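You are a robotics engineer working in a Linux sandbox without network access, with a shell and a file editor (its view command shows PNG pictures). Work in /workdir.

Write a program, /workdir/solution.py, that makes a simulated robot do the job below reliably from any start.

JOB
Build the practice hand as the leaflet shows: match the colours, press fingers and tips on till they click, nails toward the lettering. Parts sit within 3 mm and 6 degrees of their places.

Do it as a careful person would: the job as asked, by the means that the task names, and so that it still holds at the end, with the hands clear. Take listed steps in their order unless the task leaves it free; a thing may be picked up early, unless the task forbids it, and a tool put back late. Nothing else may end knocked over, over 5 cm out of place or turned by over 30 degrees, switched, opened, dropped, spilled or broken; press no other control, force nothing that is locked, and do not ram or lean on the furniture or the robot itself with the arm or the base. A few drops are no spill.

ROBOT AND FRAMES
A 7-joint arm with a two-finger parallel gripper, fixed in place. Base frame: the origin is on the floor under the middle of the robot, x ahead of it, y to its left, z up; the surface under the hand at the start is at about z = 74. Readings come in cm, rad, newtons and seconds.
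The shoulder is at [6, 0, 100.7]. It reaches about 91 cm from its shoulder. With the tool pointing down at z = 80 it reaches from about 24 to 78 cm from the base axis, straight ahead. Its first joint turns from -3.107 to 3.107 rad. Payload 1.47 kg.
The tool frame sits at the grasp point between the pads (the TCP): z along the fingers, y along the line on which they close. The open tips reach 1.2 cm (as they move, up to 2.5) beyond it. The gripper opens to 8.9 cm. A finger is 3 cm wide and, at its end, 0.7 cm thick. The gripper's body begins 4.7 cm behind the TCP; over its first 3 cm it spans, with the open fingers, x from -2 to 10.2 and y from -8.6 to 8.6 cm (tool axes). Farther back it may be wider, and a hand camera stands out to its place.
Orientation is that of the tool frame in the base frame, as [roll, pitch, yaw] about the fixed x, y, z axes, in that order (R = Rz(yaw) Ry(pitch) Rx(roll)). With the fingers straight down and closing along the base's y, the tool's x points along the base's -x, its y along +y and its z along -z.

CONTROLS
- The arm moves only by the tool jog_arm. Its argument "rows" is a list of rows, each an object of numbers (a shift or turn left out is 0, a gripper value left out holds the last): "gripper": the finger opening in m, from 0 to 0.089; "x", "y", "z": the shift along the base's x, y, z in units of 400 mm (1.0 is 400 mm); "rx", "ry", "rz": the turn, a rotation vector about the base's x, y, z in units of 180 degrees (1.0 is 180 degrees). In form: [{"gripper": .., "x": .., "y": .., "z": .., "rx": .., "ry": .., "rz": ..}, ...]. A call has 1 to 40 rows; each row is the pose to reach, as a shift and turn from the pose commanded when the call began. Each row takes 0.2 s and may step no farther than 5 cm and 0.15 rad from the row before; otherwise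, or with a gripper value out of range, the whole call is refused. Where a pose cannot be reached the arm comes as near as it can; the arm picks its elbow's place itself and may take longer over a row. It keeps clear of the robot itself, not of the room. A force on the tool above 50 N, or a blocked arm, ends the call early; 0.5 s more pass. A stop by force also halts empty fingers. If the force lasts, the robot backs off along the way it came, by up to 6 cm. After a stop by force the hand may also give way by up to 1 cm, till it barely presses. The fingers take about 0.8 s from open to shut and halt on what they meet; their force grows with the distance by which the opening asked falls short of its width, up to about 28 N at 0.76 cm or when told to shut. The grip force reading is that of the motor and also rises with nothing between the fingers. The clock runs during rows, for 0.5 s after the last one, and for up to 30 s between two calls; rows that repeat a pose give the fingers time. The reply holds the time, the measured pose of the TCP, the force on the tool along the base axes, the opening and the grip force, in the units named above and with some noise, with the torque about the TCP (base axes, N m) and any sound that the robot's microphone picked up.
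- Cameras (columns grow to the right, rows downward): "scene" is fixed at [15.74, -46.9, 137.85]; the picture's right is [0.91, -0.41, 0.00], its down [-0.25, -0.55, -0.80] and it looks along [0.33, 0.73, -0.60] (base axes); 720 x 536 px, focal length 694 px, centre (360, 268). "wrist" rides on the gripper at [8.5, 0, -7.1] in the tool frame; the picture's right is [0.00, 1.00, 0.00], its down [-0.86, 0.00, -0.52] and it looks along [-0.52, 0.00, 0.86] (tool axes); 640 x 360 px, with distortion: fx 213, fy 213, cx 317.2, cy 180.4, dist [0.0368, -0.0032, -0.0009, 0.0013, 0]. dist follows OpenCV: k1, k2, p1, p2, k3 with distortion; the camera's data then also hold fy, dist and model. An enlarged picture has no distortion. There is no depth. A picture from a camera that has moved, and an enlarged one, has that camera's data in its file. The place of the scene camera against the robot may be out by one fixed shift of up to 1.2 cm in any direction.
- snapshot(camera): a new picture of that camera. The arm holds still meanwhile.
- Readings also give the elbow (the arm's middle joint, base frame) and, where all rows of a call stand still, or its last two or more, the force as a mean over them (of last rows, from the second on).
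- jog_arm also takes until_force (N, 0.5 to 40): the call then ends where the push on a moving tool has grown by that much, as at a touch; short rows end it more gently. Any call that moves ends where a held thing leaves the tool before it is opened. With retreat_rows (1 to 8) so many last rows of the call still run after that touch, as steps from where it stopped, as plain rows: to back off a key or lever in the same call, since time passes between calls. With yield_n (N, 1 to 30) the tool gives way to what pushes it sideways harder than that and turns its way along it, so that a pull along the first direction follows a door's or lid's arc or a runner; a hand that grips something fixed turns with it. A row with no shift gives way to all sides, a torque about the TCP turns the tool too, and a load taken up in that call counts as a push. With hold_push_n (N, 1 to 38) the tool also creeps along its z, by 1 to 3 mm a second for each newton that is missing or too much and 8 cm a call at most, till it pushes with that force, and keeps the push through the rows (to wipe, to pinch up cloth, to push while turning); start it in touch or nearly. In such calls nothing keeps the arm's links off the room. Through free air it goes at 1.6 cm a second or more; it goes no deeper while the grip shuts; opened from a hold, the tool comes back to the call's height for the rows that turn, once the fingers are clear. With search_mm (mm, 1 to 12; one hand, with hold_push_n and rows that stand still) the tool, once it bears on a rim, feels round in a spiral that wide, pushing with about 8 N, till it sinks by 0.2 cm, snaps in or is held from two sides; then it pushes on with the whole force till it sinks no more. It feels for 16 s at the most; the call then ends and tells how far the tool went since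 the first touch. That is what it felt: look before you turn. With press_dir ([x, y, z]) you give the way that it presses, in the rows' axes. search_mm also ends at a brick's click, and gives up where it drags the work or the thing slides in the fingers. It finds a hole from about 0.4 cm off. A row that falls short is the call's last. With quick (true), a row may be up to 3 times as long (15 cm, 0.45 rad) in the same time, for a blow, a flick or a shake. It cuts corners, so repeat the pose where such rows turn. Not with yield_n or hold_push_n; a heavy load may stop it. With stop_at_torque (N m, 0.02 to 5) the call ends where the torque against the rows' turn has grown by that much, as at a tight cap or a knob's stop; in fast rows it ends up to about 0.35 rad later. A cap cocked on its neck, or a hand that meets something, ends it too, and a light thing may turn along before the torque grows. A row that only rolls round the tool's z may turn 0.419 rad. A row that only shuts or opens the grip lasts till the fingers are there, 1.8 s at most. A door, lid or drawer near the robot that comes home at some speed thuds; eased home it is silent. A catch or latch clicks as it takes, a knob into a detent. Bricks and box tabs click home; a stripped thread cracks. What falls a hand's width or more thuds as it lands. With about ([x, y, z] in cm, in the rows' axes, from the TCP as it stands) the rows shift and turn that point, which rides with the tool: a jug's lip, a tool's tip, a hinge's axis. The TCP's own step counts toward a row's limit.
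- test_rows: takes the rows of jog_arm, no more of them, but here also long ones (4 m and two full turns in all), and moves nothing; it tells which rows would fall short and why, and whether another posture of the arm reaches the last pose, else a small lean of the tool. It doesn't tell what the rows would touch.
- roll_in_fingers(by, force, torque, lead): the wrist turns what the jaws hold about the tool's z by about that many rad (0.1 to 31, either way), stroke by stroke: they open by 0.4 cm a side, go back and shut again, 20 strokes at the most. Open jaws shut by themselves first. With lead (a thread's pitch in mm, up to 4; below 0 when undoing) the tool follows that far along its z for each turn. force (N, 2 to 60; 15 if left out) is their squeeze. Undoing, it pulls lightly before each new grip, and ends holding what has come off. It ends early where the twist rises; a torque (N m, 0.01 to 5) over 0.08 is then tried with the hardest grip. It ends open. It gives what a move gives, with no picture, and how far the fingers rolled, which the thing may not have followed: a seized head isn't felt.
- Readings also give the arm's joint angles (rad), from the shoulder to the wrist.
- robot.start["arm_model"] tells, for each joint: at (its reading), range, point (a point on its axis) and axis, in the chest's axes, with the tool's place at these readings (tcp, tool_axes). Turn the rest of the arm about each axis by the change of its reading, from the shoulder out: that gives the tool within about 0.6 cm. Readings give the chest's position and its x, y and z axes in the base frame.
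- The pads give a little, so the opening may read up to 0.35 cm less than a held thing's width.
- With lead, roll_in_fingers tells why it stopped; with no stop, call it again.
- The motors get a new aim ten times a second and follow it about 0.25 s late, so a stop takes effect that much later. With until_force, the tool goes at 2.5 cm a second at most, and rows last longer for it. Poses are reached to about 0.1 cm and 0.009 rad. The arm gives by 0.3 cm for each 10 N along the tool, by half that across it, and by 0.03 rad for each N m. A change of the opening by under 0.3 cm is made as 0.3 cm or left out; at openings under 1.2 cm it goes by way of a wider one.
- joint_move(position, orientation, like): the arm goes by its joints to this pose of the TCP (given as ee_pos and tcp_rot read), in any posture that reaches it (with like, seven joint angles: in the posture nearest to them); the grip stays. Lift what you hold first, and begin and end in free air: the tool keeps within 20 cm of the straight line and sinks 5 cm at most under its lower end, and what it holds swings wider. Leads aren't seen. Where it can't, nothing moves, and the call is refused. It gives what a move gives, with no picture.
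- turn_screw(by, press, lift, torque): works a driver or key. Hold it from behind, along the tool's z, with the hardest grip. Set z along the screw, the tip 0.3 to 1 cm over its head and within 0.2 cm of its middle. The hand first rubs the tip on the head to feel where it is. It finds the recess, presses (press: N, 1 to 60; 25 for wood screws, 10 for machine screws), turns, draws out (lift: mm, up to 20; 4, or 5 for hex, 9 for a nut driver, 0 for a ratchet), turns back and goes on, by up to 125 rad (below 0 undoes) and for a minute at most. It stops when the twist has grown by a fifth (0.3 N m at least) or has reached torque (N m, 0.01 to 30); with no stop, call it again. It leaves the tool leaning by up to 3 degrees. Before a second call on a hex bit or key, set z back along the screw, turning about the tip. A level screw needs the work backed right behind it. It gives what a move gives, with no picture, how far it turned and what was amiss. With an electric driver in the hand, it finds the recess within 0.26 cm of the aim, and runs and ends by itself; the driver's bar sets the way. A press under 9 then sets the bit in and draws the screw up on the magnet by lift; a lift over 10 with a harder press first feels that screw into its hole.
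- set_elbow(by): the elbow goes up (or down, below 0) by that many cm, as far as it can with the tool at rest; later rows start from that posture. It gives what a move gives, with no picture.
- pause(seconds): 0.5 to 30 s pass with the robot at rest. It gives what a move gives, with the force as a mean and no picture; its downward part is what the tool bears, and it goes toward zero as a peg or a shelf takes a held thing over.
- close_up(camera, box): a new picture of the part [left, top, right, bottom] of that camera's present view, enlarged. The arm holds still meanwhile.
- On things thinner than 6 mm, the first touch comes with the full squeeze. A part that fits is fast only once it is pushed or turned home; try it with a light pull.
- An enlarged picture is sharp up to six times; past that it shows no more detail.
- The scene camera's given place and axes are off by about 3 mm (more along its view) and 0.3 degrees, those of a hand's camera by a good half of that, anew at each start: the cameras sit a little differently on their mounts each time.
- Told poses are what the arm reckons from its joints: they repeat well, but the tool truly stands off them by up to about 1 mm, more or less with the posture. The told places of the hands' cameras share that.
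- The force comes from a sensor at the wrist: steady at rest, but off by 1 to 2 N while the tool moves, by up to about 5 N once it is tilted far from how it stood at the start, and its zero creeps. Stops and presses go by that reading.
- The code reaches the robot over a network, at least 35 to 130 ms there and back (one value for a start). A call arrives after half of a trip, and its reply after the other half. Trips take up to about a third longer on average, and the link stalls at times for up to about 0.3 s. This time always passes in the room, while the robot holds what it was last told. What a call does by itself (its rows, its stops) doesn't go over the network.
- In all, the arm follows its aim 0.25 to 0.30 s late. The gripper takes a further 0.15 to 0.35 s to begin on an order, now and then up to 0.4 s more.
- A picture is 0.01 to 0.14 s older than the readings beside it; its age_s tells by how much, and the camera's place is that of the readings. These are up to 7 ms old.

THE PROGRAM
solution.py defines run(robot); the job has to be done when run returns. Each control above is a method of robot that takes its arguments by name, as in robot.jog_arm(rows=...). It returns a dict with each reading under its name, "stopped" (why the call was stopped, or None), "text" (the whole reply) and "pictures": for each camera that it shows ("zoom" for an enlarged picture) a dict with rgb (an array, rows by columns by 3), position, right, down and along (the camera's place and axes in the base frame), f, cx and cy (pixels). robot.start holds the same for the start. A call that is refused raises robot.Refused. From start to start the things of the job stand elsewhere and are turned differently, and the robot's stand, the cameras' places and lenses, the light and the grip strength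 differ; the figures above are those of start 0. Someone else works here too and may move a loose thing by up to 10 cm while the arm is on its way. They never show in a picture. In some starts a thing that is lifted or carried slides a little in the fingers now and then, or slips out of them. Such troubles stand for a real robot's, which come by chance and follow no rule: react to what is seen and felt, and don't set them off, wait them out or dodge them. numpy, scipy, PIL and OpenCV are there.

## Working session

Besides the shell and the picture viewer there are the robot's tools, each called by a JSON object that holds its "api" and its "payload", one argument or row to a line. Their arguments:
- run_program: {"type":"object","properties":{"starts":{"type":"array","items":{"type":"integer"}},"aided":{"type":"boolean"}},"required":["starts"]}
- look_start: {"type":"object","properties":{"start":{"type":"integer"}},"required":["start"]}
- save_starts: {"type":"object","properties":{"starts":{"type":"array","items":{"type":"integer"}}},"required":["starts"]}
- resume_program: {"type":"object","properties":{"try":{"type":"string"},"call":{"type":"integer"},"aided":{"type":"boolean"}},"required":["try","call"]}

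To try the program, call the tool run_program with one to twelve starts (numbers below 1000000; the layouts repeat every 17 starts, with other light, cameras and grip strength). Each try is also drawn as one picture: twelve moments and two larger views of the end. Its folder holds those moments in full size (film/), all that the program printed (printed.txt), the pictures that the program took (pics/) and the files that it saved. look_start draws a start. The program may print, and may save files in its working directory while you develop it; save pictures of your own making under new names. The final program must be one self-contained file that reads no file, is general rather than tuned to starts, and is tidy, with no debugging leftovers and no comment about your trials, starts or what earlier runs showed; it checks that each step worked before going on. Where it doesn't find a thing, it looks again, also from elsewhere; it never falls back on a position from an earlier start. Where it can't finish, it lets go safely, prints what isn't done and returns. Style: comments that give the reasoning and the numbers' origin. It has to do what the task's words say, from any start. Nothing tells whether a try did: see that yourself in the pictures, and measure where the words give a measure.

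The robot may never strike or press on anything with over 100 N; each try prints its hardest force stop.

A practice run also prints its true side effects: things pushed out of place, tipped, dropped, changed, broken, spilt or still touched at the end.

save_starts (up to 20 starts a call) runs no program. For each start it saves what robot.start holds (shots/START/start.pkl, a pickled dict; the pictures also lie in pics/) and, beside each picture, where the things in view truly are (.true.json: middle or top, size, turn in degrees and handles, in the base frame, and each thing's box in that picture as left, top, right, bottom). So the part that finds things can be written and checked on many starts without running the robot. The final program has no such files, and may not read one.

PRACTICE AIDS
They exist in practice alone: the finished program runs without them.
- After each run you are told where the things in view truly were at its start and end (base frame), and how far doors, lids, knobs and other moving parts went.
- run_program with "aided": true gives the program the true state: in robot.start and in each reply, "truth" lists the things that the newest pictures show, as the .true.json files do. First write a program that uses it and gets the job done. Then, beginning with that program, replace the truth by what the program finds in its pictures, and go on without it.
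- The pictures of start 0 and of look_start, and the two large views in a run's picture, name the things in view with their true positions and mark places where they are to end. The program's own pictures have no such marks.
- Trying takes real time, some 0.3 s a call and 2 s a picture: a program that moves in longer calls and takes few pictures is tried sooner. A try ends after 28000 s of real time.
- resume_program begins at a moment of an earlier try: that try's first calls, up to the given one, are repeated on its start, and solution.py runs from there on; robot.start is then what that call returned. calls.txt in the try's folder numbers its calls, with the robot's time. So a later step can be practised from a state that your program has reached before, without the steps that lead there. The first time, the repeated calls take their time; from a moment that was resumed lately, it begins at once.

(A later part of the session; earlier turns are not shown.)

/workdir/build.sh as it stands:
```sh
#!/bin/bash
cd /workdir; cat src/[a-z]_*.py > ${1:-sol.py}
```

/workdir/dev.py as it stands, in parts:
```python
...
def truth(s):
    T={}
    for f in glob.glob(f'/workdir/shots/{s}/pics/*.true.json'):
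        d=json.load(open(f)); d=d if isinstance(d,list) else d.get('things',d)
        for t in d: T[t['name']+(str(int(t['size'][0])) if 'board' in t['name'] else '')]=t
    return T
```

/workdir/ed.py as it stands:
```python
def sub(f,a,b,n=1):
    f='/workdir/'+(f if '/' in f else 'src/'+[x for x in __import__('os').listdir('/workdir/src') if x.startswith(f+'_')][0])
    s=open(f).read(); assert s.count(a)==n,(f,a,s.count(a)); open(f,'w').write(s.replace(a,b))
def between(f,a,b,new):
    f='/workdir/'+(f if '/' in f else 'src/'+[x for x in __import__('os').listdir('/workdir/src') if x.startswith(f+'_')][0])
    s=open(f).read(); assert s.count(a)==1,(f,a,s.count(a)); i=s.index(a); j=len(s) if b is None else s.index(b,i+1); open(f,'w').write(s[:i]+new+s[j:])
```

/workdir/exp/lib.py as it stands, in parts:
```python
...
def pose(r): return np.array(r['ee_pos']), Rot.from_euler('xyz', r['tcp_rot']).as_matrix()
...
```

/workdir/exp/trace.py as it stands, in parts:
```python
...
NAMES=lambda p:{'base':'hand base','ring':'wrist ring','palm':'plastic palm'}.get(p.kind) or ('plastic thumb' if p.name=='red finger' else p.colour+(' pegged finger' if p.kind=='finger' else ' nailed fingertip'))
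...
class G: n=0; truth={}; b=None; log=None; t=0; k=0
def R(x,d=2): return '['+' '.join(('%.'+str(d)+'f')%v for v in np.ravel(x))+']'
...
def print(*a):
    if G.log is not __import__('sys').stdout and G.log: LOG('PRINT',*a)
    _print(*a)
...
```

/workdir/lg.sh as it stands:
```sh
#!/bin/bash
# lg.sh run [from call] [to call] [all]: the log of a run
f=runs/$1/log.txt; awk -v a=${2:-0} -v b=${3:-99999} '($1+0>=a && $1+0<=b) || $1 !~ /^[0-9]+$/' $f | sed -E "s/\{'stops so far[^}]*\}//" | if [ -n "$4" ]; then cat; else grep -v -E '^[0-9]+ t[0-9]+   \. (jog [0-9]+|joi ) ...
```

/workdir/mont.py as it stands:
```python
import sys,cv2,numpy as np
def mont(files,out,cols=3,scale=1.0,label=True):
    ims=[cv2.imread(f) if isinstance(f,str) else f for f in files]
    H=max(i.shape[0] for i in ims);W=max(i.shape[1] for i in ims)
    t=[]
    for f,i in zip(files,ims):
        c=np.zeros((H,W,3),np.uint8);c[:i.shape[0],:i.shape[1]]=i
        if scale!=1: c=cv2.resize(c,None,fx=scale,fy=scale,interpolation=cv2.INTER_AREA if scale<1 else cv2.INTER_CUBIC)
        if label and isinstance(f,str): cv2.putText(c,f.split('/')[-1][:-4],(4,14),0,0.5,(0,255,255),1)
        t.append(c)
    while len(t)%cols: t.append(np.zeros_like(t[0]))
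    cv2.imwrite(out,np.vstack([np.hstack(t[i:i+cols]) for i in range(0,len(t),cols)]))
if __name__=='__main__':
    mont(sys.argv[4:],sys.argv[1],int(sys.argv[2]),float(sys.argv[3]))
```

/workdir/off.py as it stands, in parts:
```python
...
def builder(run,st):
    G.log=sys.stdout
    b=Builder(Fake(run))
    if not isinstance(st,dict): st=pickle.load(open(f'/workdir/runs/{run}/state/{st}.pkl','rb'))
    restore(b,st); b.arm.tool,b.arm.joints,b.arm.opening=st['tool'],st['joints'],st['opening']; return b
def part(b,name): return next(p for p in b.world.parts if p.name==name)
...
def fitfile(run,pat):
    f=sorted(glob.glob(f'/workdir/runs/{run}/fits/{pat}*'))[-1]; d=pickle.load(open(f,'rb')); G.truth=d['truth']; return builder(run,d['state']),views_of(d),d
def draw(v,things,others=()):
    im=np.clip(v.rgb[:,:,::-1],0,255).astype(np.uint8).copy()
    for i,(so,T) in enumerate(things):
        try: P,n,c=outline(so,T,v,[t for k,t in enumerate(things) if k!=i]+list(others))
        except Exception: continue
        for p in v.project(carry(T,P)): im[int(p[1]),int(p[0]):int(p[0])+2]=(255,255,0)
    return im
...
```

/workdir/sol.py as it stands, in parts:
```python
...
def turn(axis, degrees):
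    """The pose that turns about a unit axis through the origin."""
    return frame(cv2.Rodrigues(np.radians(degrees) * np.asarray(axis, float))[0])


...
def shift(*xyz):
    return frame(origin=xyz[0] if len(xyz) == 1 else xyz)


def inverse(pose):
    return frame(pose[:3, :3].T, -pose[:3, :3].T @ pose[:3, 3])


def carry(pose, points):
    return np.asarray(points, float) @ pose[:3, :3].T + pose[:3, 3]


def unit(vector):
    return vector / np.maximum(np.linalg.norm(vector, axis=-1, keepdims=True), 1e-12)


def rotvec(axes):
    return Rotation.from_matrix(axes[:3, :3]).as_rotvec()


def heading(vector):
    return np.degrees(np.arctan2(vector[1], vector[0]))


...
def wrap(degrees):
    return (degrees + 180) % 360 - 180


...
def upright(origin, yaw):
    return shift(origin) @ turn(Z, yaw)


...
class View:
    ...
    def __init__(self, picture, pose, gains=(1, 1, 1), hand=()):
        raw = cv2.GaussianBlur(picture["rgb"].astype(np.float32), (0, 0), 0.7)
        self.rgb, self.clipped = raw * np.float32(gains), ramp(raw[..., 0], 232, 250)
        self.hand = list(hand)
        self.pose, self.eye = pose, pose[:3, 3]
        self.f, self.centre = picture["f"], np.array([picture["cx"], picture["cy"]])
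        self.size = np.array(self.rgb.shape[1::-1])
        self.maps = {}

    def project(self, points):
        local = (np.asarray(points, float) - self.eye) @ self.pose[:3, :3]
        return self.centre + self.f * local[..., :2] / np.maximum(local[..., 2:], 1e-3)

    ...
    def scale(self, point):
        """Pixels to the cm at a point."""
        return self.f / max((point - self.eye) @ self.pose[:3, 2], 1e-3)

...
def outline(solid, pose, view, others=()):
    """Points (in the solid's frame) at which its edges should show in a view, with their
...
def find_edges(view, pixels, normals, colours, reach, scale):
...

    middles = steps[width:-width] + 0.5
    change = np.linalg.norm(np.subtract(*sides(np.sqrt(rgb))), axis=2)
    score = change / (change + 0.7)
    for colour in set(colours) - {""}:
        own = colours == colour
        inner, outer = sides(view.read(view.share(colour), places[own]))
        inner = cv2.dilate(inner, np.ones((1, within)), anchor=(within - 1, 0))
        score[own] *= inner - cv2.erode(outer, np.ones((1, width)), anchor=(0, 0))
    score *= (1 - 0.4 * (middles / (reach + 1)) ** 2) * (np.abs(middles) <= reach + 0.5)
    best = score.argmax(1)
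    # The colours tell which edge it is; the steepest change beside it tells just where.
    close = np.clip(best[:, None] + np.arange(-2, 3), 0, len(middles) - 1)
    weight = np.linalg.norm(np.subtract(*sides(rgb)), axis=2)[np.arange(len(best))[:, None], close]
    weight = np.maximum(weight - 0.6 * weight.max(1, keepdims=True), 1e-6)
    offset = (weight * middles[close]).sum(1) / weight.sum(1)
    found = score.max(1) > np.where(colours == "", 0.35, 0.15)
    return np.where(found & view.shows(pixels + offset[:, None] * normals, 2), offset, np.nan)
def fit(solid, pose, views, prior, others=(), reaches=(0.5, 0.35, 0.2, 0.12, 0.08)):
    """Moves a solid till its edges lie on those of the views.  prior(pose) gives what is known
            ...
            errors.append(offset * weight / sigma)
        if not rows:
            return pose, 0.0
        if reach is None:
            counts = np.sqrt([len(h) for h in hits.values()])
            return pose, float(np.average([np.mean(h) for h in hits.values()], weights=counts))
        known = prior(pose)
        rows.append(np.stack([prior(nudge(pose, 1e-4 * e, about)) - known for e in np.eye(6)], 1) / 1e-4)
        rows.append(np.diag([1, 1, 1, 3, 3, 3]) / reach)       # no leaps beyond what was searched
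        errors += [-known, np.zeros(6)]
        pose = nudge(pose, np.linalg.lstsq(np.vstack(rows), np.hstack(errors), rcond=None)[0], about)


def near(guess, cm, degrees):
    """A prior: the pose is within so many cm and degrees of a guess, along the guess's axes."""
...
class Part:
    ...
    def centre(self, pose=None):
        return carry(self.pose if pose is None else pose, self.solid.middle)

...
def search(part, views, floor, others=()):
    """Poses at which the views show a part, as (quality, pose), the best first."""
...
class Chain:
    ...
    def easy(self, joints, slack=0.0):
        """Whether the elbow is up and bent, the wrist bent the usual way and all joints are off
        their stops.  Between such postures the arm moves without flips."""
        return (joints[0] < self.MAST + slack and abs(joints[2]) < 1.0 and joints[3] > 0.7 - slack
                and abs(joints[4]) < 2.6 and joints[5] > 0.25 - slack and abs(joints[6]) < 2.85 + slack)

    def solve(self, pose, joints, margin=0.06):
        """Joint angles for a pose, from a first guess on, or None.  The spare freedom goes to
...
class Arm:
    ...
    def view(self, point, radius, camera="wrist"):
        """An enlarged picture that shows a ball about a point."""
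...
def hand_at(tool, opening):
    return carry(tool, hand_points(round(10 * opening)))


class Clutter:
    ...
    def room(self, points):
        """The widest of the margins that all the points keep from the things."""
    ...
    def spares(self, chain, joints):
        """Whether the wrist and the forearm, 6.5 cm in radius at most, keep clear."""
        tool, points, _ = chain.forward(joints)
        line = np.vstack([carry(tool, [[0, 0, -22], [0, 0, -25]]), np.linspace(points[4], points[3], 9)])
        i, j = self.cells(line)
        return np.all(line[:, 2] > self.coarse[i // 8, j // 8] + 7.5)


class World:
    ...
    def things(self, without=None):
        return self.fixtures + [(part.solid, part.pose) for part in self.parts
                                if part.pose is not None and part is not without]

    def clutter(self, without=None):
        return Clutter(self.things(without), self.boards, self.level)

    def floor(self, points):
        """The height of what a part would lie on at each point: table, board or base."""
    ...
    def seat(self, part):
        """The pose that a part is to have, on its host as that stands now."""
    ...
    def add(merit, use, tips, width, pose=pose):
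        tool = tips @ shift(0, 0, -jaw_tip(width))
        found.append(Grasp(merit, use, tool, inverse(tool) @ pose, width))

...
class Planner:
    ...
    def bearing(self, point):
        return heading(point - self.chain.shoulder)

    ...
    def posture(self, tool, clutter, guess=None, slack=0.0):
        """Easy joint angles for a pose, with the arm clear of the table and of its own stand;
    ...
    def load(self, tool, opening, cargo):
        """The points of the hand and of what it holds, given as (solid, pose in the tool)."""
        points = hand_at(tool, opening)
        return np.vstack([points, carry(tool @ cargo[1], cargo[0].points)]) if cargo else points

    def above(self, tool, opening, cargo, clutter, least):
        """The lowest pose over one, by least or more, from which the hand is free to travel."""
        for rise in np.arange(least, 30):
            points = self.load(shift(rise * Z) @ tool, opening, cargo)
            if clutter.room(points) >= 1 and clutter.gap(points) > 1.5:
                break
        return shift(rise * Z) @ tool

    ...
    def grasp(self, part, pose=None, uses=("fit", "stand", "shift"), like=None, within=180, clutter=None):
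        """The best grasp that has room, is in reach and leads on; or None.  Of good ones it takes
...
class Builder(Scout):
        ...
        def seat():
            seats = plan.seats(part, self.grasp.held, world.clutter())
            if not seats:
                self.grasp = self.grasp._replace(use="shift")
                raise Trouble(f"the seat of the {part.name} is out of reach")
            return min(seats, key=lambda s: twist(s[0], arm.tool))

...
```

```bash
cd /workdir; cat > t.py <<'E'
from off import *
ims=[]
for run,n in [('016_start0','0209'),('016_start9','0184'),('016_start9','0407'),('016_start9','0457'),('016_start9','0507'),('016_start9','0566'),('016_start9','0209'),('016_start9','0432'),('016_start9','0482'),('016_start9','0592')]:
    f=[x for x in sorted(glob.glob(f'runs/{run}/fits/{n}*')) if 'tip' in x][0]
    b,vs,d=fitfile(run,os.path.basename(f)); v=vs[-1]; p=part(b,d['name']); t=G.truth[NAMES(p)]
    P=d['pose']; P=P@turn(Z,wrap(t['yaw']-heading(P[:3,0])))
    c=v.project(p.centre(P)).astype(int); r=int(v.scale(p.centre(P))*1.45)
    im=np.clip(v.rgb[:,:,::-1],0,255).astype(np.uint8)[max(0,c[1]-r):c[1]+r,c[0]-r:c[0]+r]
    k=340/(2*r); im=cv2.resize(im,None,fx=k,fy=k,interpolation=cv2.INTER_CUBIC)
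    Q,_,cc=outline(p.solid,P,v)
    for q in (v.project(carry(P,Q))-[c[0]-r,max(0,c[1]-r)])*k: cv2.circle(im,(int(q[0]),int(q[1])),0,(255,255,0),-1)
    cv2.imwrite(f'view/a{len(ims)}.png',im); ims.append(f'view/a{len(ims)}.png'); print(n,v.scale(p.centre(P)))
os.system('python3 mont.py view/m.png 5 1 '+' '.join(ims))
E
python3 t.py
```

```text
0209 62.50309415412863
0184 62.62645534741178
0407 63.4986109247584
0457 65.5219587391217
0507 65.41854929610466
0566 65.11689610418212
0209 59.656009296847344
0432 61.000161392317565
0482 60.97814423512215
0592 61.766029510595544
```

View /workdir/view/m.png

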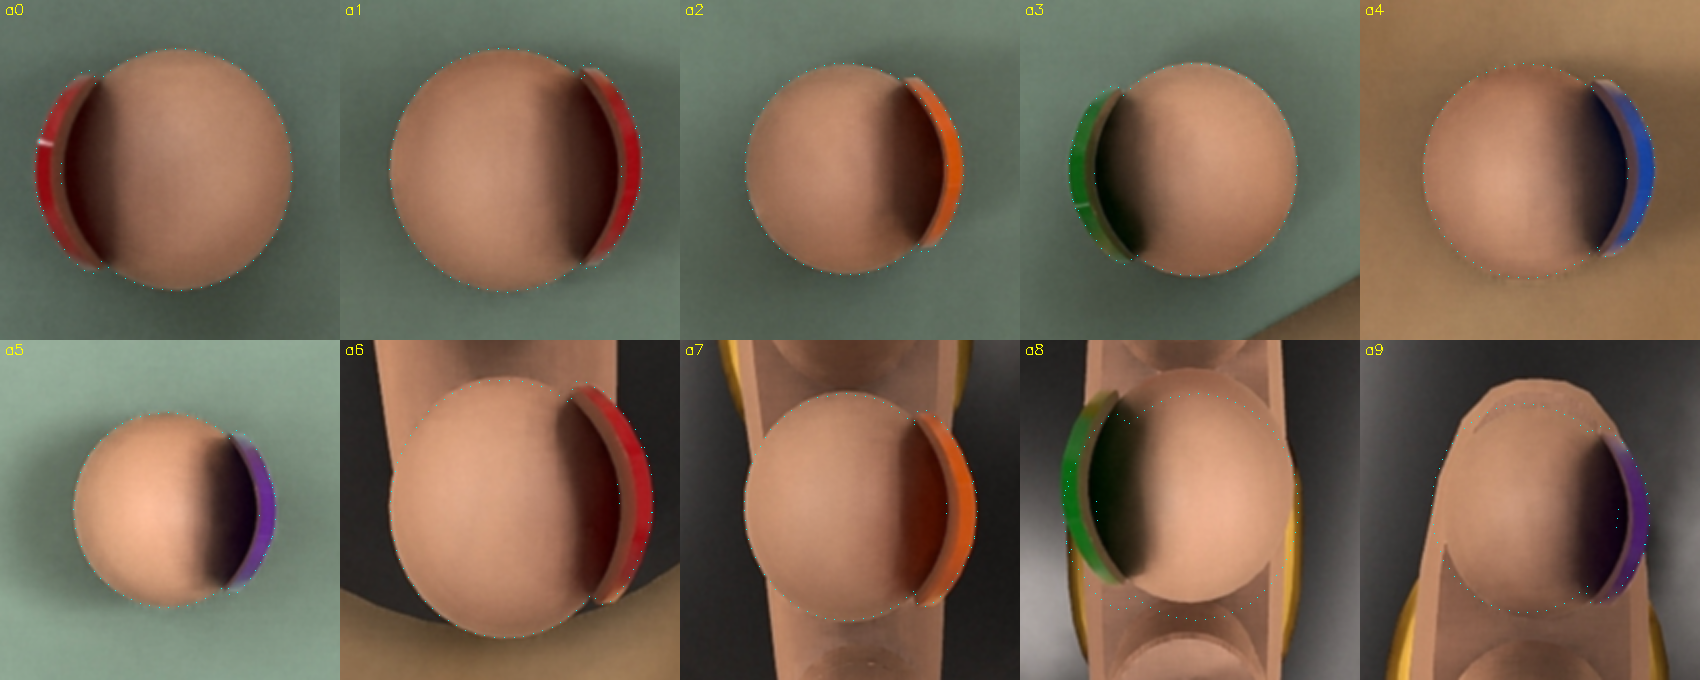

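```bash
cd /workdir; python3 - <<'E'
import sys; sys.path.insert(0,'/workdir')
from ed import *
sub('c','''        rows.append(np.diag([1, 1, 1, 3, 3, 3]) / reach)       # no leaps beyond what was searched''','''        lever = min(3, solid.radius / 2)
        rows.append(np.diag([1, 1, 1, lever, lever, lever]) / reach)     # no leaps beyond what was searched''')
E
./build.sh; cat > t.py <<'E'
from off import *
def get(run,n):
    f=[x for x in sorted(glob.glob(f'runs/{run}/fits/{n}*')) if 'tip' in x][0]
    return fitfile(run,os.path.basename(f))
for run,n,m in [('016_start0','0209','0211'),('016_start9','0184','0186'),('016_start9','0407','0409'),('016_start9','0457','0459'),('016_start9','0507','0516'),('016_start9','0566','0568')]:
    b,v2,d=get(run,m); b,v1,d=get(run,n); p=part(b,d['name']); t=G.truth[NAMES(p)]
    P=d['pose']; z=float(b.world.floor(P[:3,3]))
    out=[]
    for vs in (v1,v2,v1+v2):
      o=[]
      for dy in (-8,8):
        g=upright([*P[:2,3],z],t['yaw']+dy)
        Q,q=fit(p.solid,g,vs,near(g,[0.5,0.5,0.03],[0.1,0.1,30]),b.world.things(p),reaches=(0.35,0.25,0.2,0.12,0.1,0.08,0.06))
        o.append('%5.1f'%wrap(heading(Q[:3,0])-t['yaw']))
      out.append(' '.join(o)+' q%.2f '%q+R(p.centre(Q)-t['centre']))
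    print(p.name,' | '.join(out))
E
python3 t.py
```

```text
red tip  -1.1   1.5 q0.94 [0.10 -0.08 0.03] |  -0.6  -0.6 q0.96 [0.10 -0.09 0.02] |  -0.2  -0.2 q0.95 [0.10 -0.09 0.03]
red tip  -8.7   2.5 q0.95 [0.06 -0.13 0.02] |   2.2   2.7 q0.94 [-0.02 -0.10 0.02] |   2.1   3.5 q0.88 [0.05 -0.13 -0.02]
orange tip   0.6   3.5 q0.96 [0.03 -0.03 0.03] |   0.9   1.2 q0.91 [0.01 0.03 0.01] |   2.0   2.2 q0.92 [0.03 -0.02 -0.02]
green tip  -7.1   0.6 q0.92 [0.02 -0.07 0.02] |  -0.1  -0.1 q0.95 [-0.01 0.02 0.01] |  -0.5  -0.3 q0.88 [0.01 -0.06 -0.03]
blue tip  -6.3   4.3 q0.86 [0.03 -0.12 0.02] |   0.9   1.1 q0.92 [-0.08 -0.07 0.02] |   0.7   0.9 q0.85 [0.02 -0.11 -0.03]
purple tip  -5.5   3.5 q0.90 [0.12 0.12 0.02] |   0.5   0.5 q0.93 [0.24 0.05 0.01] |   1.2   2.0 q0.76 [0.12 0.10 -0.02]
```

```bash
cd /workdir; cat > t.py <<'E'
from off import *
import re
ims=[]
for run,ns,g in [('016_start0',['0216','0221'],214),('016_start9',['0191','0197'],189),('016_start9',['0414','0419'],412),('016_start9',['0464','0469'],462),('016_start9',['0521','0528'],519),('016_start9',['0573','0578'],571)]:
  line=[l for l in open(f'runs/{run}/log.txt') if l.startswith(f'{g} ') and ' . jog' in l][0]
  tcp=np.array(re.search(r'\[([^]]*)\]',line).group(1).split(),float)
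  for n in ns:
    f=[x for x in sorted(glob.glob(f'runs/{run}/fits/{n}*')) if 'h_' in x][0]
    b,vs,d=fitfile(run,os.path.basename(f)); p=part(b,d['name']); t=G.truth[NAMES(p)]; T=b.arm.tool
    up=tcp[2]-float(b.world.floor(tcp))
    P=d['pose']; nail=np.sign(T[:3,1]@-P[:3,1]); o=[]
    for dy in (-5,5):
        at=carry(T,[b.grasp.held[0,3],-0.12*nail,0])-up*Z
        gs=upright(at,t['yaw']+dy)
        Q,q=fit(p.solid,gs,vs,near(gs,[0.3,0.15,0.02],[1,0.3,15]),reaches=(0.25,0.2,0.12,0.1,0.08,0.06))
        o.append('%5.1f'%wrap(heading(Q[:3,0])-t['yaw']))
    h=inverse(T)@Q
    print(p.name,n,o,'q%.2f'%q,'o',b.arm.opening,'axis y toward nail at z=0,1.5: %.2f %.2f'%(h[1,3]*nail,carry(h,1.5*Z)[1]*nail),'x %.2f'%h[0,3],'nail',nail,R(p.centre(Q)-t['centre']),'jaw yaw err %.1f'%(wrap(2*(heading(T[:3,0])-t['yaw']))/2))
    if n==ns[1]:
        v=vs[0]; im=draw(v,[(p.solid,Q)]); im=(255*(im/255.)**0.6).astype(np.uint8)[:,140:500]; cv2.imwrite(f'view/a{len(ims)}.png',im); ims.append(f'view/a{len(ims)}.png')
os.system('python3 mont.py view/m.png 3 1.4 '+' '.join(ims))
E
python3 t.py
```

```text
red tip 0216 ['  0.5', '  0.8'] q0.82 o 2.11 axis y toward nail at z=0,1.5: -0.11 -0.11 x -0.44 nail -1.0 [0.03 -0.09 0.04] jaw yaw err -1.2
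red tip 0221 [' -0.0', ' -0.1'] q0.45 o 2.11 axis y toward nail at z=0,1.5: 0.01 0.01 x -0.45 nail -1.0 [0.10 0.13 0.07] jaw yaw err -1.4
red tip 0191 [' -1.7', ' -0.9'] q0.75 o 2.08 axis y toward nail at z=0,1.5: -0.16 -0.16 x 0.27 nail 1.0 [-0.07 -0.03 -0.05] jaw yaw err -7.9
red tip 0197 [' -0.2', '  0.1'] q0.83 o 2.08 axis y toward nail at z=0,1.5: -0.08 -0.10 x 0.47 nail 1.0 [0.13 0.03 0.02] jaw yaw err -7.6
orange tip 0414 ['  3.0', '  3.1'] q0.86 o 1.88 axis y toward nail at z=0,1.5: -0.14 -0.14 x 0.16 nail 1.0 [-0.08 -0.02 -0.08] jaw yaw err -0.1
orange tip 0419 ['  1.7', '  2.1'] q0.85 o 1.88 axis y toward nail at z=0,1.5: -0.05 -0.08 x 0.28 nail 1.0 [0.22 0.06 0.01] jaw yaw err -0.7
green tip 0464 ['  0.5', '  0.6'] q0.63 o 1.84 axis y toward nail at z=0,1.5: 0.00 0.01 x 0.06 nail -1.0 [-0.04 0.10 -0.05] jaw yaw err -0.8
green tip 0469 [' -5.4', ' 17.2'] q0.33 o 1.84 axis y toward nail at z=0,1.5: -0.02 -0.06 x 0.14 nail -1.0 [0.06 0.15 0.03] jaw yaw err -1.1
blue tip 0521 [' -2.8', ' -1.9'] q0.76 o 1.84 axis y toward nail at z=0,1.5: -0.23 -0.22 x -0.16 nail 1.0 [-0.16 -0.01 0.00] jaw yaw err -5.1
blue tip 0528 [' -2.8', ' -2.5'] q0.55 o 1.84 axis y toward nail at z=0,1.5: -0.15 -0.14 x 0.02 nail 1.0 [0.07 0.11 0.08] jaw yaw err -5.1
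purple tip 0573 [' -1.1', ' -0.7'] q0.58 o 1.68 axis y toward nail at z=0,1.5: -0.05 -0.04 x -0.22 nail 1.0 [0.17 0.01 -0.02] jaw yaw err 0.9
purple tip 0578 [' -2.6', ' -1.9'] q0.76 o 1.68 axis y toward nail at z=0,1.5: -0.12 -0.13 x -0.15 nail 1.0 [0.34 0.00 0.07] jaw yaw err 0.6
```

View /workdir/view/m.png

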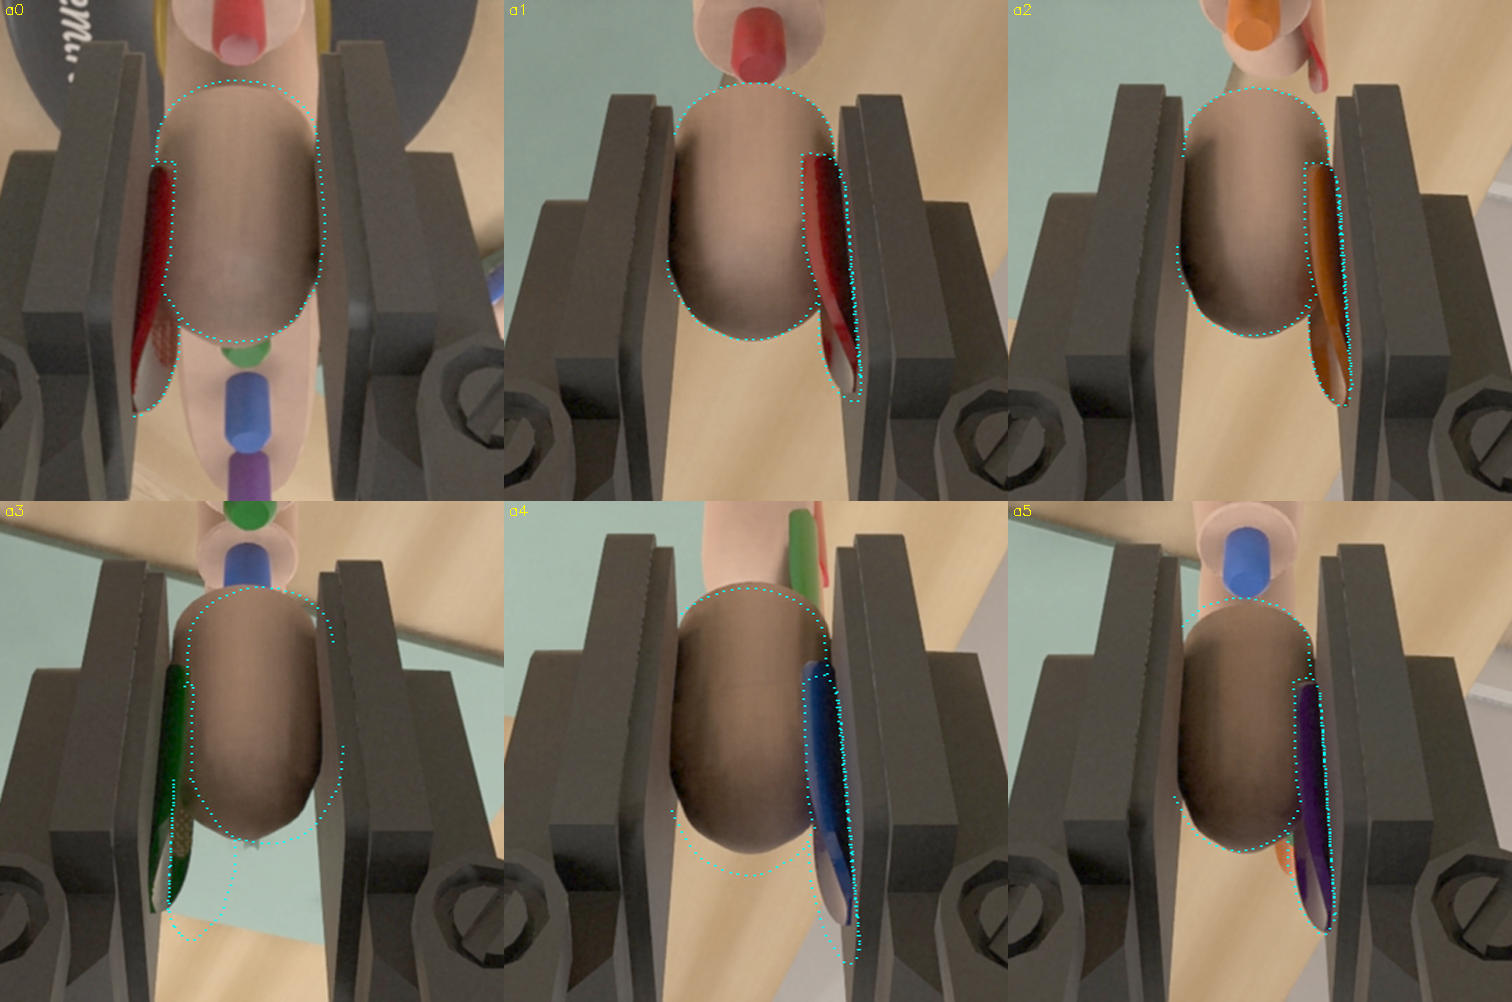

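```bash
cd /workdir; cat > t.py <<'E'
from off import *
for run in ('016_start9',):
  M=[]
  for f in sorted(glob.glob(f'runs/{run}/fits/*h_*'))[::3]:
    d=pickle.load(open(f,'rb')); st=d['state']; m=inverse(st['tool'])@d['views'][0]['pose']
    M.append(m); e=m@inverse(M[0]); print(os.path.basename(f)[:18],R(m[:3,3],3),R(np.degrees(rotvec(e)),2),R(carry(e,[0,0,1]),3))
  print(st['mount'])
E
python3 t.py; sed -n 1,12p runs/016_start9/log.txt | cut -c1-150
```

```text
0043_4_h_ring.pkl [8.578 0.040 -7.109] [0.00 0.00 0.00] [-0.000 0.000 1.000]
0070_8_h_palm.pkl [8.639 0.041 -7.082] [0.04 0.11 0.06] [0.077 -0.013 1.043]
0090_17_h_red-fing [8.626 0.038 -7.031] [-0.01 0.11 -0.09] [0.064 0.013 1.095]
0110_22_h_red-fing [8.675 -0.141 -7.102] [0.21 0.08 -0.09] [0.109 -0.196 1.019]
0157_32_h_red-tip. [8.531 0.033 -7.077] [0.10 -0.09 -0.00] [-0.060 -0.020 1.018]
0174_37_h_red-tip. [8.702 -0.059 -7.100] [0.09 0.14 -0.00] [0.144 -0.111 1.031]
0176_40_h_red-tip. [8.586 0.031 -6.983] [0.02 0.07 -0.10] [0.018 0.004 1.136]
0197_46_h_red-tip. [8.671 0.025 -7.071] [0.07 0.11 0.07] [0.109 -0.035 1.054]
0222_55_h_orange-f [8.511 -0.058 -7.125] [0.09 -0.04 0.08] [-0.072 -0.123 0.978]
0242_60_h_orange-f [8.527 -0.072 -7.083] [0.07 -0.08 -0.01] [-0.062 -0.120 1.014]
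0266_67_h_green-fi [8.654 0.036 -7.128] [0.04 0.15 0.08] [0.097 -0.021 1.003]
0289_72_h_green-fi [8.544 -0.045 -7.080] [0.17 0.01 0.03] [-0.032 -0.112 1.030]
0312_79_h_blue-fin [8.604 0.044 -7.039] [0.11 0.21 -0.00] [0.056 -0.011 1.102]
0332_84_h_blue-fin [8.587 -0.095 -7.107] [0.08 0.02 -0.11] [0.011 -0.128 1.005]
0355_93_h_purple-f [8.650 -0.021 -7.155] [0.15 0.22 -0.03] [0.104 -0.079 0.987]
0375_100_h_purple- [8.652 0.036 -7.092] [0.06 0.16 -0.01] [0.097 -0.012 1.042]
0396_106_h_orange- [8.578 -0.065 -7.026] [0.17 0.16 0.03] [0.023 -0.133 1.107]
0414_111_h_orange- [8.537 0.001 -7.090] [0.15 -0.03 0.06] [-0.046 -0.070 1.013]
0443_120_h_green-t [8.655 0.013 -7.154] [0.01 0.13 -0.02] [0.096 -0.026 0.975]
0464_126_h_green-t [8.515 -0.015 -7.086] [0.06 -0.05 0.01] [-0.070 -0.065 1.015]
0469_130_h_green-t [8.631 -0.158 -7.109] [0.12 0.05 -0.15] [0.060 -0.193 1.007]
0495_138_h_blue-ti [8.547 -0.006 -7.089] [0.24 0.13 -0.04] [-0.013 -0.074 1.039]
0528_146_h_blue-ti [8.690 -0.009 -7.073] [0.05 0.18 0.01] [0.138 -0.058 1.063]
0555_154_h_purple- [8.617 0.045 -7.102] [-0.02 0.08 0.06] [0.051 -0.002 1.019]
0573_159_h_purple- [8.667 0.062 -7.081] [0.00 0.09 0.02] [0.102 0.019 1.042]
0578_163_h_purple- [8.656 0.001 -7.062] [-0.08 0.11 -0.02] [0.095 -0.024 1.064]
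[[ 1.    0.   -0.   -0.02]
 [-0.    1.   -0.   -0.05]
 [ 0.    0.    1.   -0.09]
 [ 0.    0.    0.    1.  ]]
2 t1   . jog 3  [2.70 50.64 103.91] F [0.4 0.0 -0.1] o 8.88 0.10   
3 t6   . jog 17  [15.29 52.52 107.01] F [0.2 -0.2 0.2] o 8.88 0.10   
3 t6 cfm travelled 17 [1.4 -0.1 0.0 2.0 0.0 0.9 -0.0] [0.0 0.0 -0.0 -0.0 -0.0 -0.0 0.0]
5 t7   . jog 1  [15.28 52.51 107.02] F [0.1 -0.1 0.0] o 4.00 0.00   
7 t8   . jog 1  [15.29 52.51 107.02] F [0.1 -0.2 -0.1] o 8.88 0.00   
7 t8 calibrated True [-0.02 -0.05 -0.09] [1.11 1.11 1.14]
9 t11   . jog 5  [8.40 69.54 106.99] F [0.2 -0.3 -0.2] o 8.88 0.00   
9 t11 cfm travelled 5 [1.5 0.5 0.0 1.2 -0.0 1.1 0.0] [0.0 0.0 -0.1 -0.0 0.0 0.0 -0.0]
15 t13   . jog 4  [-6.53 68.49 106.96] F [-0.1 -0.3 -0.1] o 8.88 0.00   
15 t13 cfm travelled 4 [1.6 0.5 0.3 1.2 -0.2 1.1 0.1] [0.1 -0.0 -0.2 -0.0 0.1 -0.0 -0.1]
21 t18   . jog 15  [35.28 34.57 106.95] F [0.2 -0.2 0.0] o 8.88 0.00   
21 t18  travelled 15 [0.9 -0.4 0.0 2.2 0.0 0.9 -0.0] [0.4 -0.0 -0.3 -0.0 -0.2 0.0 0.1]
```

```bash
cd /workdir; cat > solution.py <<'E'
import numpy as np, time
def run(robot):
    def series(tag):
        out=[]
        for i in range(12):
            p=robot.close_up(camera='wrist',box=[260,140,380,208])['pictures']['zoom']
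            out.append(np.array(p['position']))
            if i in(7,): robot.pause(seconds=1.0)
        out=np.array(out); print(tag); 
        for k in range(3): print(' '.join('%5.2f'%v for v in out[:,k]-out[-1,k]))
    r=robot.jog_arm(rows=[dict(y=-0.1*(i+1)) for i in range(5)]); print(r['ee_pos']); series('fast'); print(robot.pause(seconds=0.5)['ee_pos'])
    r=robot.jog_arm(rows=[dict(x=0.1*min(i+1,5)) for i in range(9)]); print(r['ee_pos']); series('fast+4 rest'); print(robot.pause(seconds=0.5)['ee_pos'])
    r=robot.jog_arm(rows=[dict(z=-0.01*(i+1)) for i in range(5)]); print(r['ee_pos']); series('slow'); print(robot.pause(seconds=0.5)['ee_pos'])
    r=robot.jog_arm(rows=[dict(y=0.1*(i+1)) for i in range(5)]); print(r['ee_pos'],[robot.pause(seconds=0.5)['ee_pos'] for i in range(5)])
    r=robot.jog_arm(rows=[dict(gripper=0.04)]); print(r['ee_pos'],[robot.pause(seconds=0.5)['ee_pos'] for i in range(3)])
E
```

```text
(no output)
```

{"api": "run_program", "payload": {
  "starts": [0],
  "aided": true
}}

```text
start 0: the program ran to its end; ended at 29 s after 55 calls; force stops 0; side effects: none; picture: runs/017_start0/film.png
truly, at the start (base frame, cm): hand base middle [44.6, 25.9, 76.7], turned -130.0 degrees; wrist ring middle [55.6, 42.6, 75.5], turned 13.0 degrees; plastic palm middle [54.2, 54.1, 79.8], turned -83.0 degrees; plastic thumb middle [52.5, 1.3, 75.8], turned -45.0 degrees; red nailed fingertip middle [48.2, -0.4, 75.7], turned 47.0 degrees; orange pegged finger middle [39.0, 1.1, 75.7], turned 152.0 degrees; orange nailed fingertip middle [49.1, -5.4, 75.6], turned -12.0 degrees; green pegged finger middle [54.8, 7.4, 75.7], turned -150.0 degrees; green nailed fingertip middle [50.5, -11.1, 74.9], turned 48.0 degrees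; blue pegged finger middle [55.8, -3.0, 77.7], turned -90.0 degrees; blue nailed fingertip middle [42.8, 11.9, 75.6], turned 88.0 degrees; purple pegged finger middle [50.8, 6.0, 76.7], turned -90.0 degrees; purple nailed fingertip middle [55.1, -13.2, 74.7], turned 38.0 degrees; parts board middle [48.0, 47.5, 75.2], turned -90.0 degrees
truly, at the end (base frame, cm): hand base middle [44.6, 25.9, 76.7], turned -130.0 degrees; wrist ring middle [55.6, 42.6, 75.5], turned 13.0 degrees; plastic palm middle [54.2, 54.1, 79.8], turned -83.0 degrees; plastic thumb middle [52.5, 1.3, 75.8], turned -45.0 degrees; red nailed fingertip middle [48.2, -0.4, 75.7], turned 47.0 degrees; orange pegged finger middle [39.0, 1.1, 75.7], turned 152.0 degrees; orange nailed fingertip middle [49.1, -5.4, 75.6], turned -12.0 degrees; green pegged finger middle [54.8, 7.4, 75.7], turned -150.0 degrees; green nailed fingertip middle [50.5, -11.1, 74.9], turned 48.0 degrees; blue pegged finger middle [55.8, -3.0, 77.7], turned -90.0 degrees; blue nailed fingertip middle [42.8, 11.9, 75.6], turned 88.0 degrees; purple pegged finger middle [50.8, 6.0, 76.7], turned -90.0 degrees; purple nailed fingertip middle [55.1, -13.2, 74.7], turned 38.0 degrees; parts board middle [48.0, 47.5, 75.2], turned -90.0 degrees; practice hand leaflet middle [74.7, 16.5, 87.3], turned -83.0 degrees; parts board middle [48.0, 3.0, 74.8], turned -90.0 degrees
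[35.02, 18.43, 99.19]
fast
 0.00  0.00  0.00  0.00  0.00  0.00  0.00  0.01  0.00  0.00  0.00  0.00
-0.01  0.01  0.02  0.02  0.01  0.01  0.00  0.00  0.01  0.01  0.01  0.00
 0.00  0.00  0.00  0.00  0.00  0.00  0.00  0.00  0.00  0.00  0.00  0.00
[35.02, 18.46, 99.2]
[55.06, 18.42, 99.18]
fast+4 rest
 0.00  0.00  0.00  0.00  0.00 -0.01 -0.01 -0.01  0.00  0.00  0.00  0.00
 0.00  0.00  0.00  0.00  0.00  0.00  0.00  0.00  0.00  0.00  0.00  0.00
-0.01 -0.01 -0.01 -0.01 -0.01 -0.01 -0.01 -0.01  0.00  0.00  0.00  0.00
[55.05, 18.42, 99.18]
[55.03, 18.39, 97.15]
slow
 0.00 -0.01 -0.01 -0.01 -0.01 -0.01 -0.01  0.00  0.00  0.00  0.00  0.00
 0.00  0.00  0.00  0.00  0.00  0.00  0.00  0.00  0.00  0.00  0.00  0.00
-0.03 -0.03 -0.02 -0.02 -0.01  0.00  0.01  0.01  0.00  0.00  0.00  0.00
[55.03, 18.39, 97.19]
[55.03, 38.47, 97.22] [[55.01, 38.43, 97.22], [55.01, 38.43, 97.21], [55.01, 38.43, 97.22], [55.01, 38.43, 97.21], [55.01, 38.43, 97.21]]
[55.01, 38.43, 97.21] [[55.01, 38.43, 97.22], [55.01, 38.43, 97.21], [55.01, 38.43, 97.21]]
```

```bash
cd /workdir; python3 - <<'E'
import sys; sys.path.insert(0,'/workdir')
from ed import *
sub('c','''        self.hand = list(hand)
''','''        self.hand = list(hand)
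        self.shaded = 0.0         # how far an edge counts without its colour, 0 to 1
''')
sub('c','''        score[own] *= inner - cv2.erode(outer, np.ones((1, width)), anchor=(0, 0))
''','''        outer = cv2.erode(outer, np.ones((1, width)), anchor=(0, 0))
        score[own] *= view.shaded + (1 - view.shaded) * np.maximum(inner - outer, 0)
''')
E
./build.sh; cat > t.py <<'E'
from off import *
import sys
last=None; rows=[]
for run in ('016_start9','016_start0'):
  seen=set()
  for f in sorted(glob.glob(f'runs/{run}/fits/*h_*'),key=lambda f:[int(x) for x in os.path.basename(f).split('_')[:2]]):
    n=os.path.basename(f)[:4]
    if n in seen or 'ring' in f or 'palm' in f: continue
    seen.add(n)
    b,vs,d=fitfile(run,os.path.basename(f)); p=part(b,d['name']); v=vs[0]
    T=v.pose@inverse(b.arm.told_mount@b.arm.mount_error); v.hand=[(v.hand[0][0],T)]
    held=b.grasp.held; key=(run,p.name,R(b.grasp.tool[:3,3]))
    first=key!=last; last=key
    if first: H=held.copy(); ref={}
    out=[]
    for sh in (0,0.35,0.6):
        v.shaded=sh; g=T@(ref.get(sh,H))
        sight=unit(p.centre(g)-v.eye)
        def prior(P):
            l=inverse(T)@P@inverse(ref.get(sh,H)); c=carry(ref.get(sh,H),p.solid.middle); m=carry(l,c)-c; r=np.degrees(cv2.Rodrigues(l[:3,:3])[0][:,0]); ax=H[:3,2]; ro=r@ax
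            return np.hstack([m/[0.15,0.1,0.03],(r-ro*ax)/1,ro/8])
        Q,q=fit(p.solid,g,[v],prior,reaches=(0.25,0.2,0.12,0.1,0.08))
        m=T[:3,:3].T@(p.centre(Q)-p.centre(g)); r=np.degrees(T[:3,:3].T@rotvec(Q@inverse(g)))
        if first: ref[sh]=inverse(T)@Q
        out.append('q%.2f %s %s'%(q,R(m),R(r,0))); rows.append((sh,first,p.kind,q,*m,*r))
    if '-v' in sys.argv: print(n,p.name[:8],b.grasp.use[:3],'1' if first else '2',' | '.join(out))
for sh in (0,0.35,0.6):
  for kind in ('finger','tip'):
    A=np.array([r[3:] for r in rows if r[0]==sh and not r[1] and r[2]==kind]); B=np.array([r[3:] for r in rows if r[0]==sh and r[1] and r[2]==kind])
    print(sh,kind,len(A),'q mean/min',A[:,0].mean().round(2),A[:,0].min().round(2),B[:,0].mean().round(2),B[:,0].min().round(2),'rms',R(np.sqrt((A[:,1:]**2).mean(0))),'max',R(abs(A[:,1:]).max(0)))
E
python3 t.py
```

```text
0 finger 25 q mean/min 0.74 0.54 0.77 0.47 rms [0.02 0.03 0.01 1.12 0.18 1.36] max [0.04 0.07 0.02 2.60 0.43 3.70]
0 tip 17 q mean/min 0.68 0.44 0.77 0.64 rms [0.02 0.01 0.01 0.81 0.33 0.61] max [0.04 0.02 0.01 2.05 0.72 1.07]
0.35 finger 25 q mean/min 0.94 0.71 0.92 0.66 rms [0.02 0.03 0.01 1.13 0.18 1.39] max [0.04 0.09 0.02 2.22 0.41 2.96]
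0.35 tip 17 q mean/min 0.92 0.85 0.92 0.8 rms [0.02 0.01 0.01 1.01 0.58 0.51] max [0.06 0.03 0.02 3.02 2.07 1.14]
0.6 finger 25 q mean/min 0.97 0.92 0.96 0.73 rms [0.02 0.02 0.01 0.74 0.19 0.98] max [0.04 0.07 0.02 1.67 0.49 2.24]
0.6 tip 17 q mean/min 0.95 0.89 0.95 0.86 rms [0.02 0.01 0.01 1.20 0.60 0.49] max [0.07 0.03 0.02 4.35 2.10 1.25]
```

```bash
cd /workdir; sed -i "s/for sh in (0,0.35,0.6)/for sh in (0.5,)/; s/    if '-v' in sys.argv: print(/    if first and p.kind=='tip' or (not first and abs(r).max()>1.5): print('y %.2f nail %.2f o %.2f'%(carry(inverse(T)@Q,1.2*Z)[1],T[:3,1]@-Q[:3,1],b.arm.opening),/" t.py; python3 t.py
```

```text
y -0.17 nail 0.95 o 2.08 0140 red tip shi 1 q0.96 [-0.02 -0.17 -0.01] [-0 0 1]
y -0.17 nail 0.93 o 2.04 0157 red tip shi 1 q0.86 [0.05 -0.17 -0.00] [2 -0 -0]
y -0.20 nail 0.96 o 2.04 0159 red tip shi 2 q0.94 [-0.01 -0.02 0.00] [-5 -0 -1]
y -0.08 nail -0.97 o 2.08 0174 red tip sta 1 q0.98 [-0.16 -0.07 -0.02] [0 -0 0]
y -0.07 nail -0.97 o 2.08 0176 red tip sta 2 q0.95 [-0.07 0.02 -0.01] [0 -2 1]
y -0.18 nail 0.99 o 2.08 0191 red tip fit 1 q0.93 [0.08 -0.13 0.02] [-0 -0 -7]
y -0.12 nail -1.00 o 1.93 0242 orange f fit 2 q0.97 [-0.05 -0.09 0.02] [2 -0 3]
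y -0.08 nail -0.95 o 1.84 0396 orange t sta 1 q0.88 [-0.20 -0.07 -0.01] [-3 -0 -5]
y -0.20 nail 1.00 o 1.88 0414 orange t fit 1 q0.89 [0.16 -0.15 0.03] [-0 -1 -1]
y -0.08 nail -0.96 o 1.84 0443 green ti sta 1 q0.99 [-0.11 -0.08 -0.01] [3 -0 -1]
y -0.09 nail -1.00 o 1.84 0464 green ti fit 1 q0.99 [0.03 -0.13 0.00] [1 0 -1]
y -0.19 nail 0.97 o 1.84 0493 blue tip sta 1 q0.95 [0.02 -0.19 0.01] [-1 0 -2]
y -0.18 nail 1.00 o 1.84 0521 blue tip fit 1 q0.98 [0.00 -0.13 0.01] [-0 0 -5]
y -0.08 nail -0.97 o 1.68 0555 purple t sta 1 q0.98 [-0.05 -0.09 -0.00] [3 0 -3]
y -0.19 nail 1.00 o 1.68 0573 purple t fit 1 q0.93 [-0.19 -0.13 0.01] [0 -1 2]
y -0.16 nail -0.46 o 2.11 0157 red fing sta 2 q0.96 [-0.01 -0.00 -0.00] [2 -0 -0]
y -0.17 nail -1.00 o 2.11 0177 red fing fit 2 q0.96 [-0.00 -0.00 0.00] [0 0 2]
y -0.13 nail -0.97 o 2.09 0199 red tip sta 1 q0.94 [-0.02 -0.13 -0.02] [1 -1 -1]
y -0.13 nail -1.00 o 2.11 0216 red tip fit 1 q1.00 [0.03 -0.18 0.02] [0 -1 -1]
y -0.16 nail -1.00 o 1.85 0349 green fi fit 2 q0.96 [-0.01 -0.00 0.00] [-0 0 2]
y -0.16 nail 0.95 o 1.73 0455 purple f shi 2 q0.99 [0.00 -0.01 -0.01] [2 -0 2]
y -0.17 nail 1.00 o 1.73 0494 purple f fit 2 q0.93 [-0.02 -0.04 0.00] [1 -0 2]
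y -0.12 nail -0.96 o 1.85 0515 orange t sta 1 q0.95 [-0.05 -0.12 -0.00] [2 0 -1]
0.5 finger 25 q mean/min 0.97 0.92 0.95 0.71 rms [0.02 0.03 0.01 0.94 0.21 1.14] max [0.05 0.09 0.02 2.10 0.50 3.01]
0.5 tip 17 q mean/min 0.94 0.89 0.95 0.86 rms [0.02 0.01 0.01 1.23 0.59 0.52] max [0.07 0.03 0.02 4.51 2.11 1.21]
```

```bash
cd /workdir; cat > t.py <<'E'
from off import *
b=builder('016_start0',32); w=b.world; pl=b.plan
g=pl.grasp(w.ring); print(g.use,g.merit,R(g.joints),R(g.tool[:3,3]),R(g.tool[:3,2]))
c=w.clutter(); h=pl.above(g.tool,g.opening,None,c,2); print('hover',R(h[:3,3]),pl.posture(h,c,g.joints,0.1))
print('ring',R(w.ring.centre()),'palm',R(w.palm.centre()),'base',R(w.base.centre()))
for n in (321,):
    pass
b=builder('016_start0',326); w=b.world; pl=b.plan; p=b.holds; c=w.clutter()
tool=w.seat(p)@inverse(b.grasp.held); j=pl.posture(tool,c); print(p.name,j,R(tool[:3,3]),heading(tool[:3,0]))
for roll in (0,1.5,-1.5):
    j=pl.chain.solve(tool,[np.radians(pl.bearing(tool[:3,3])),0.5,0,1.5,roll,1.1,0]); print(j,pl.chain.easy(j),c.spares(pl.chain,j))
print(c.room(hand_at(shift(9*Z)@tool,5)), pl.posture(shift(6*Z)@tool,c))
E
python3 t.py; ./lg.sh 016_start0 500 530 | cut -c1-150 | tail -32
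```

```text
fit -0.7481142895006907 [0.69 0.67 0.01 1.82 -1.05 0.29 -1.70] [55.20 42.42 77.59] [0.51 0.13 -0.85]
hover [55.20 42.42 83.59] [ 0.66  0.53  0.07  1.87 -0.89  0.36 -1.87]
ring [55.70 42.55 75.46] palm [54.23 54.06 79.84] base [44.70 25.78 76.36]
green finger None [44.99 26.42 90.45] -130.64322859026
[ 0.79  0.08 -0.2   2.14  0.01  0.92  2.87] False True
[ 0.49  0.08  0.11  2.14 -0.02  0.92  2.89] False True
[ 0.87  0.08 -0.28  2.14  0.02  0.92  2.86] False True
2.0 None
517 t726 held orange tip q 0.55 slid [-0.53 -0.09 0.34] turned [3.7 -3.7 -2.4] T(0) d[0.01 0.21 -0.35] tilt 4/1 yaw -131/-133
518 t727   . jog 1  [54.08 19.45 77.74] F [0.5 0.8 -4.2] o 1.85 27.90   
519 t729   . jog 10 {'until_force': 3.0} [54.13 19.38 76.52] F [0.6 0.7 -3.8] o 1.85 27.60  stopped in row 7: FORCE 
519 t729 set down [0.04 -0.01 0.02]
520 t731   . jog 1  [54.12 19.38 76.52] F [0.7 1.1 -4.3] o 2.83 0.00   
521 t732   . jog 4  [54.09 19.41 82.45] F [1.0 0.5 -4.2] o 2.83 0.10   
521 t732 ==== build orange tip 1 cpu 54
521 t732 PRINT no clear way
521 t732 ==== build orange tip 2 cpu 54
521 t732 PRINT no clear way
521 t732 ==== build orange tip 3 cpu 54
521 t732 PRINT no clear way
521 t732 ==== build orange tip 4 cpu 54
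521 t732 PRINT no clear way
521 t732 ==== build orange tip 5 cpu 54
521 t732 PRINT no clear way
521 t732 ==== build orange tip 6 cpu 55
521 t732 PRINT no clear way
521 t732 ==== build orange tip 7 cpu 55
521 t732 PRINT no clear way
521 t732 ==== build orange tip 8 cpu 55
521 t732 PRINT no clear way
521 t732 ==== build orange tip 9 cpu 55
521 t732 PRINT no clear way
521 t732 ==== build orange tip 10 cpu 55
521 t732 PRINT no clear way
521 t732 ==== build orange tip 11 cpu 55
521 t732 PRINT no clear way
521 t732 Traceback (most recent call last):
<run_path>.Trouble: the orange tip is not built in

521 t732 END cpu 55
```

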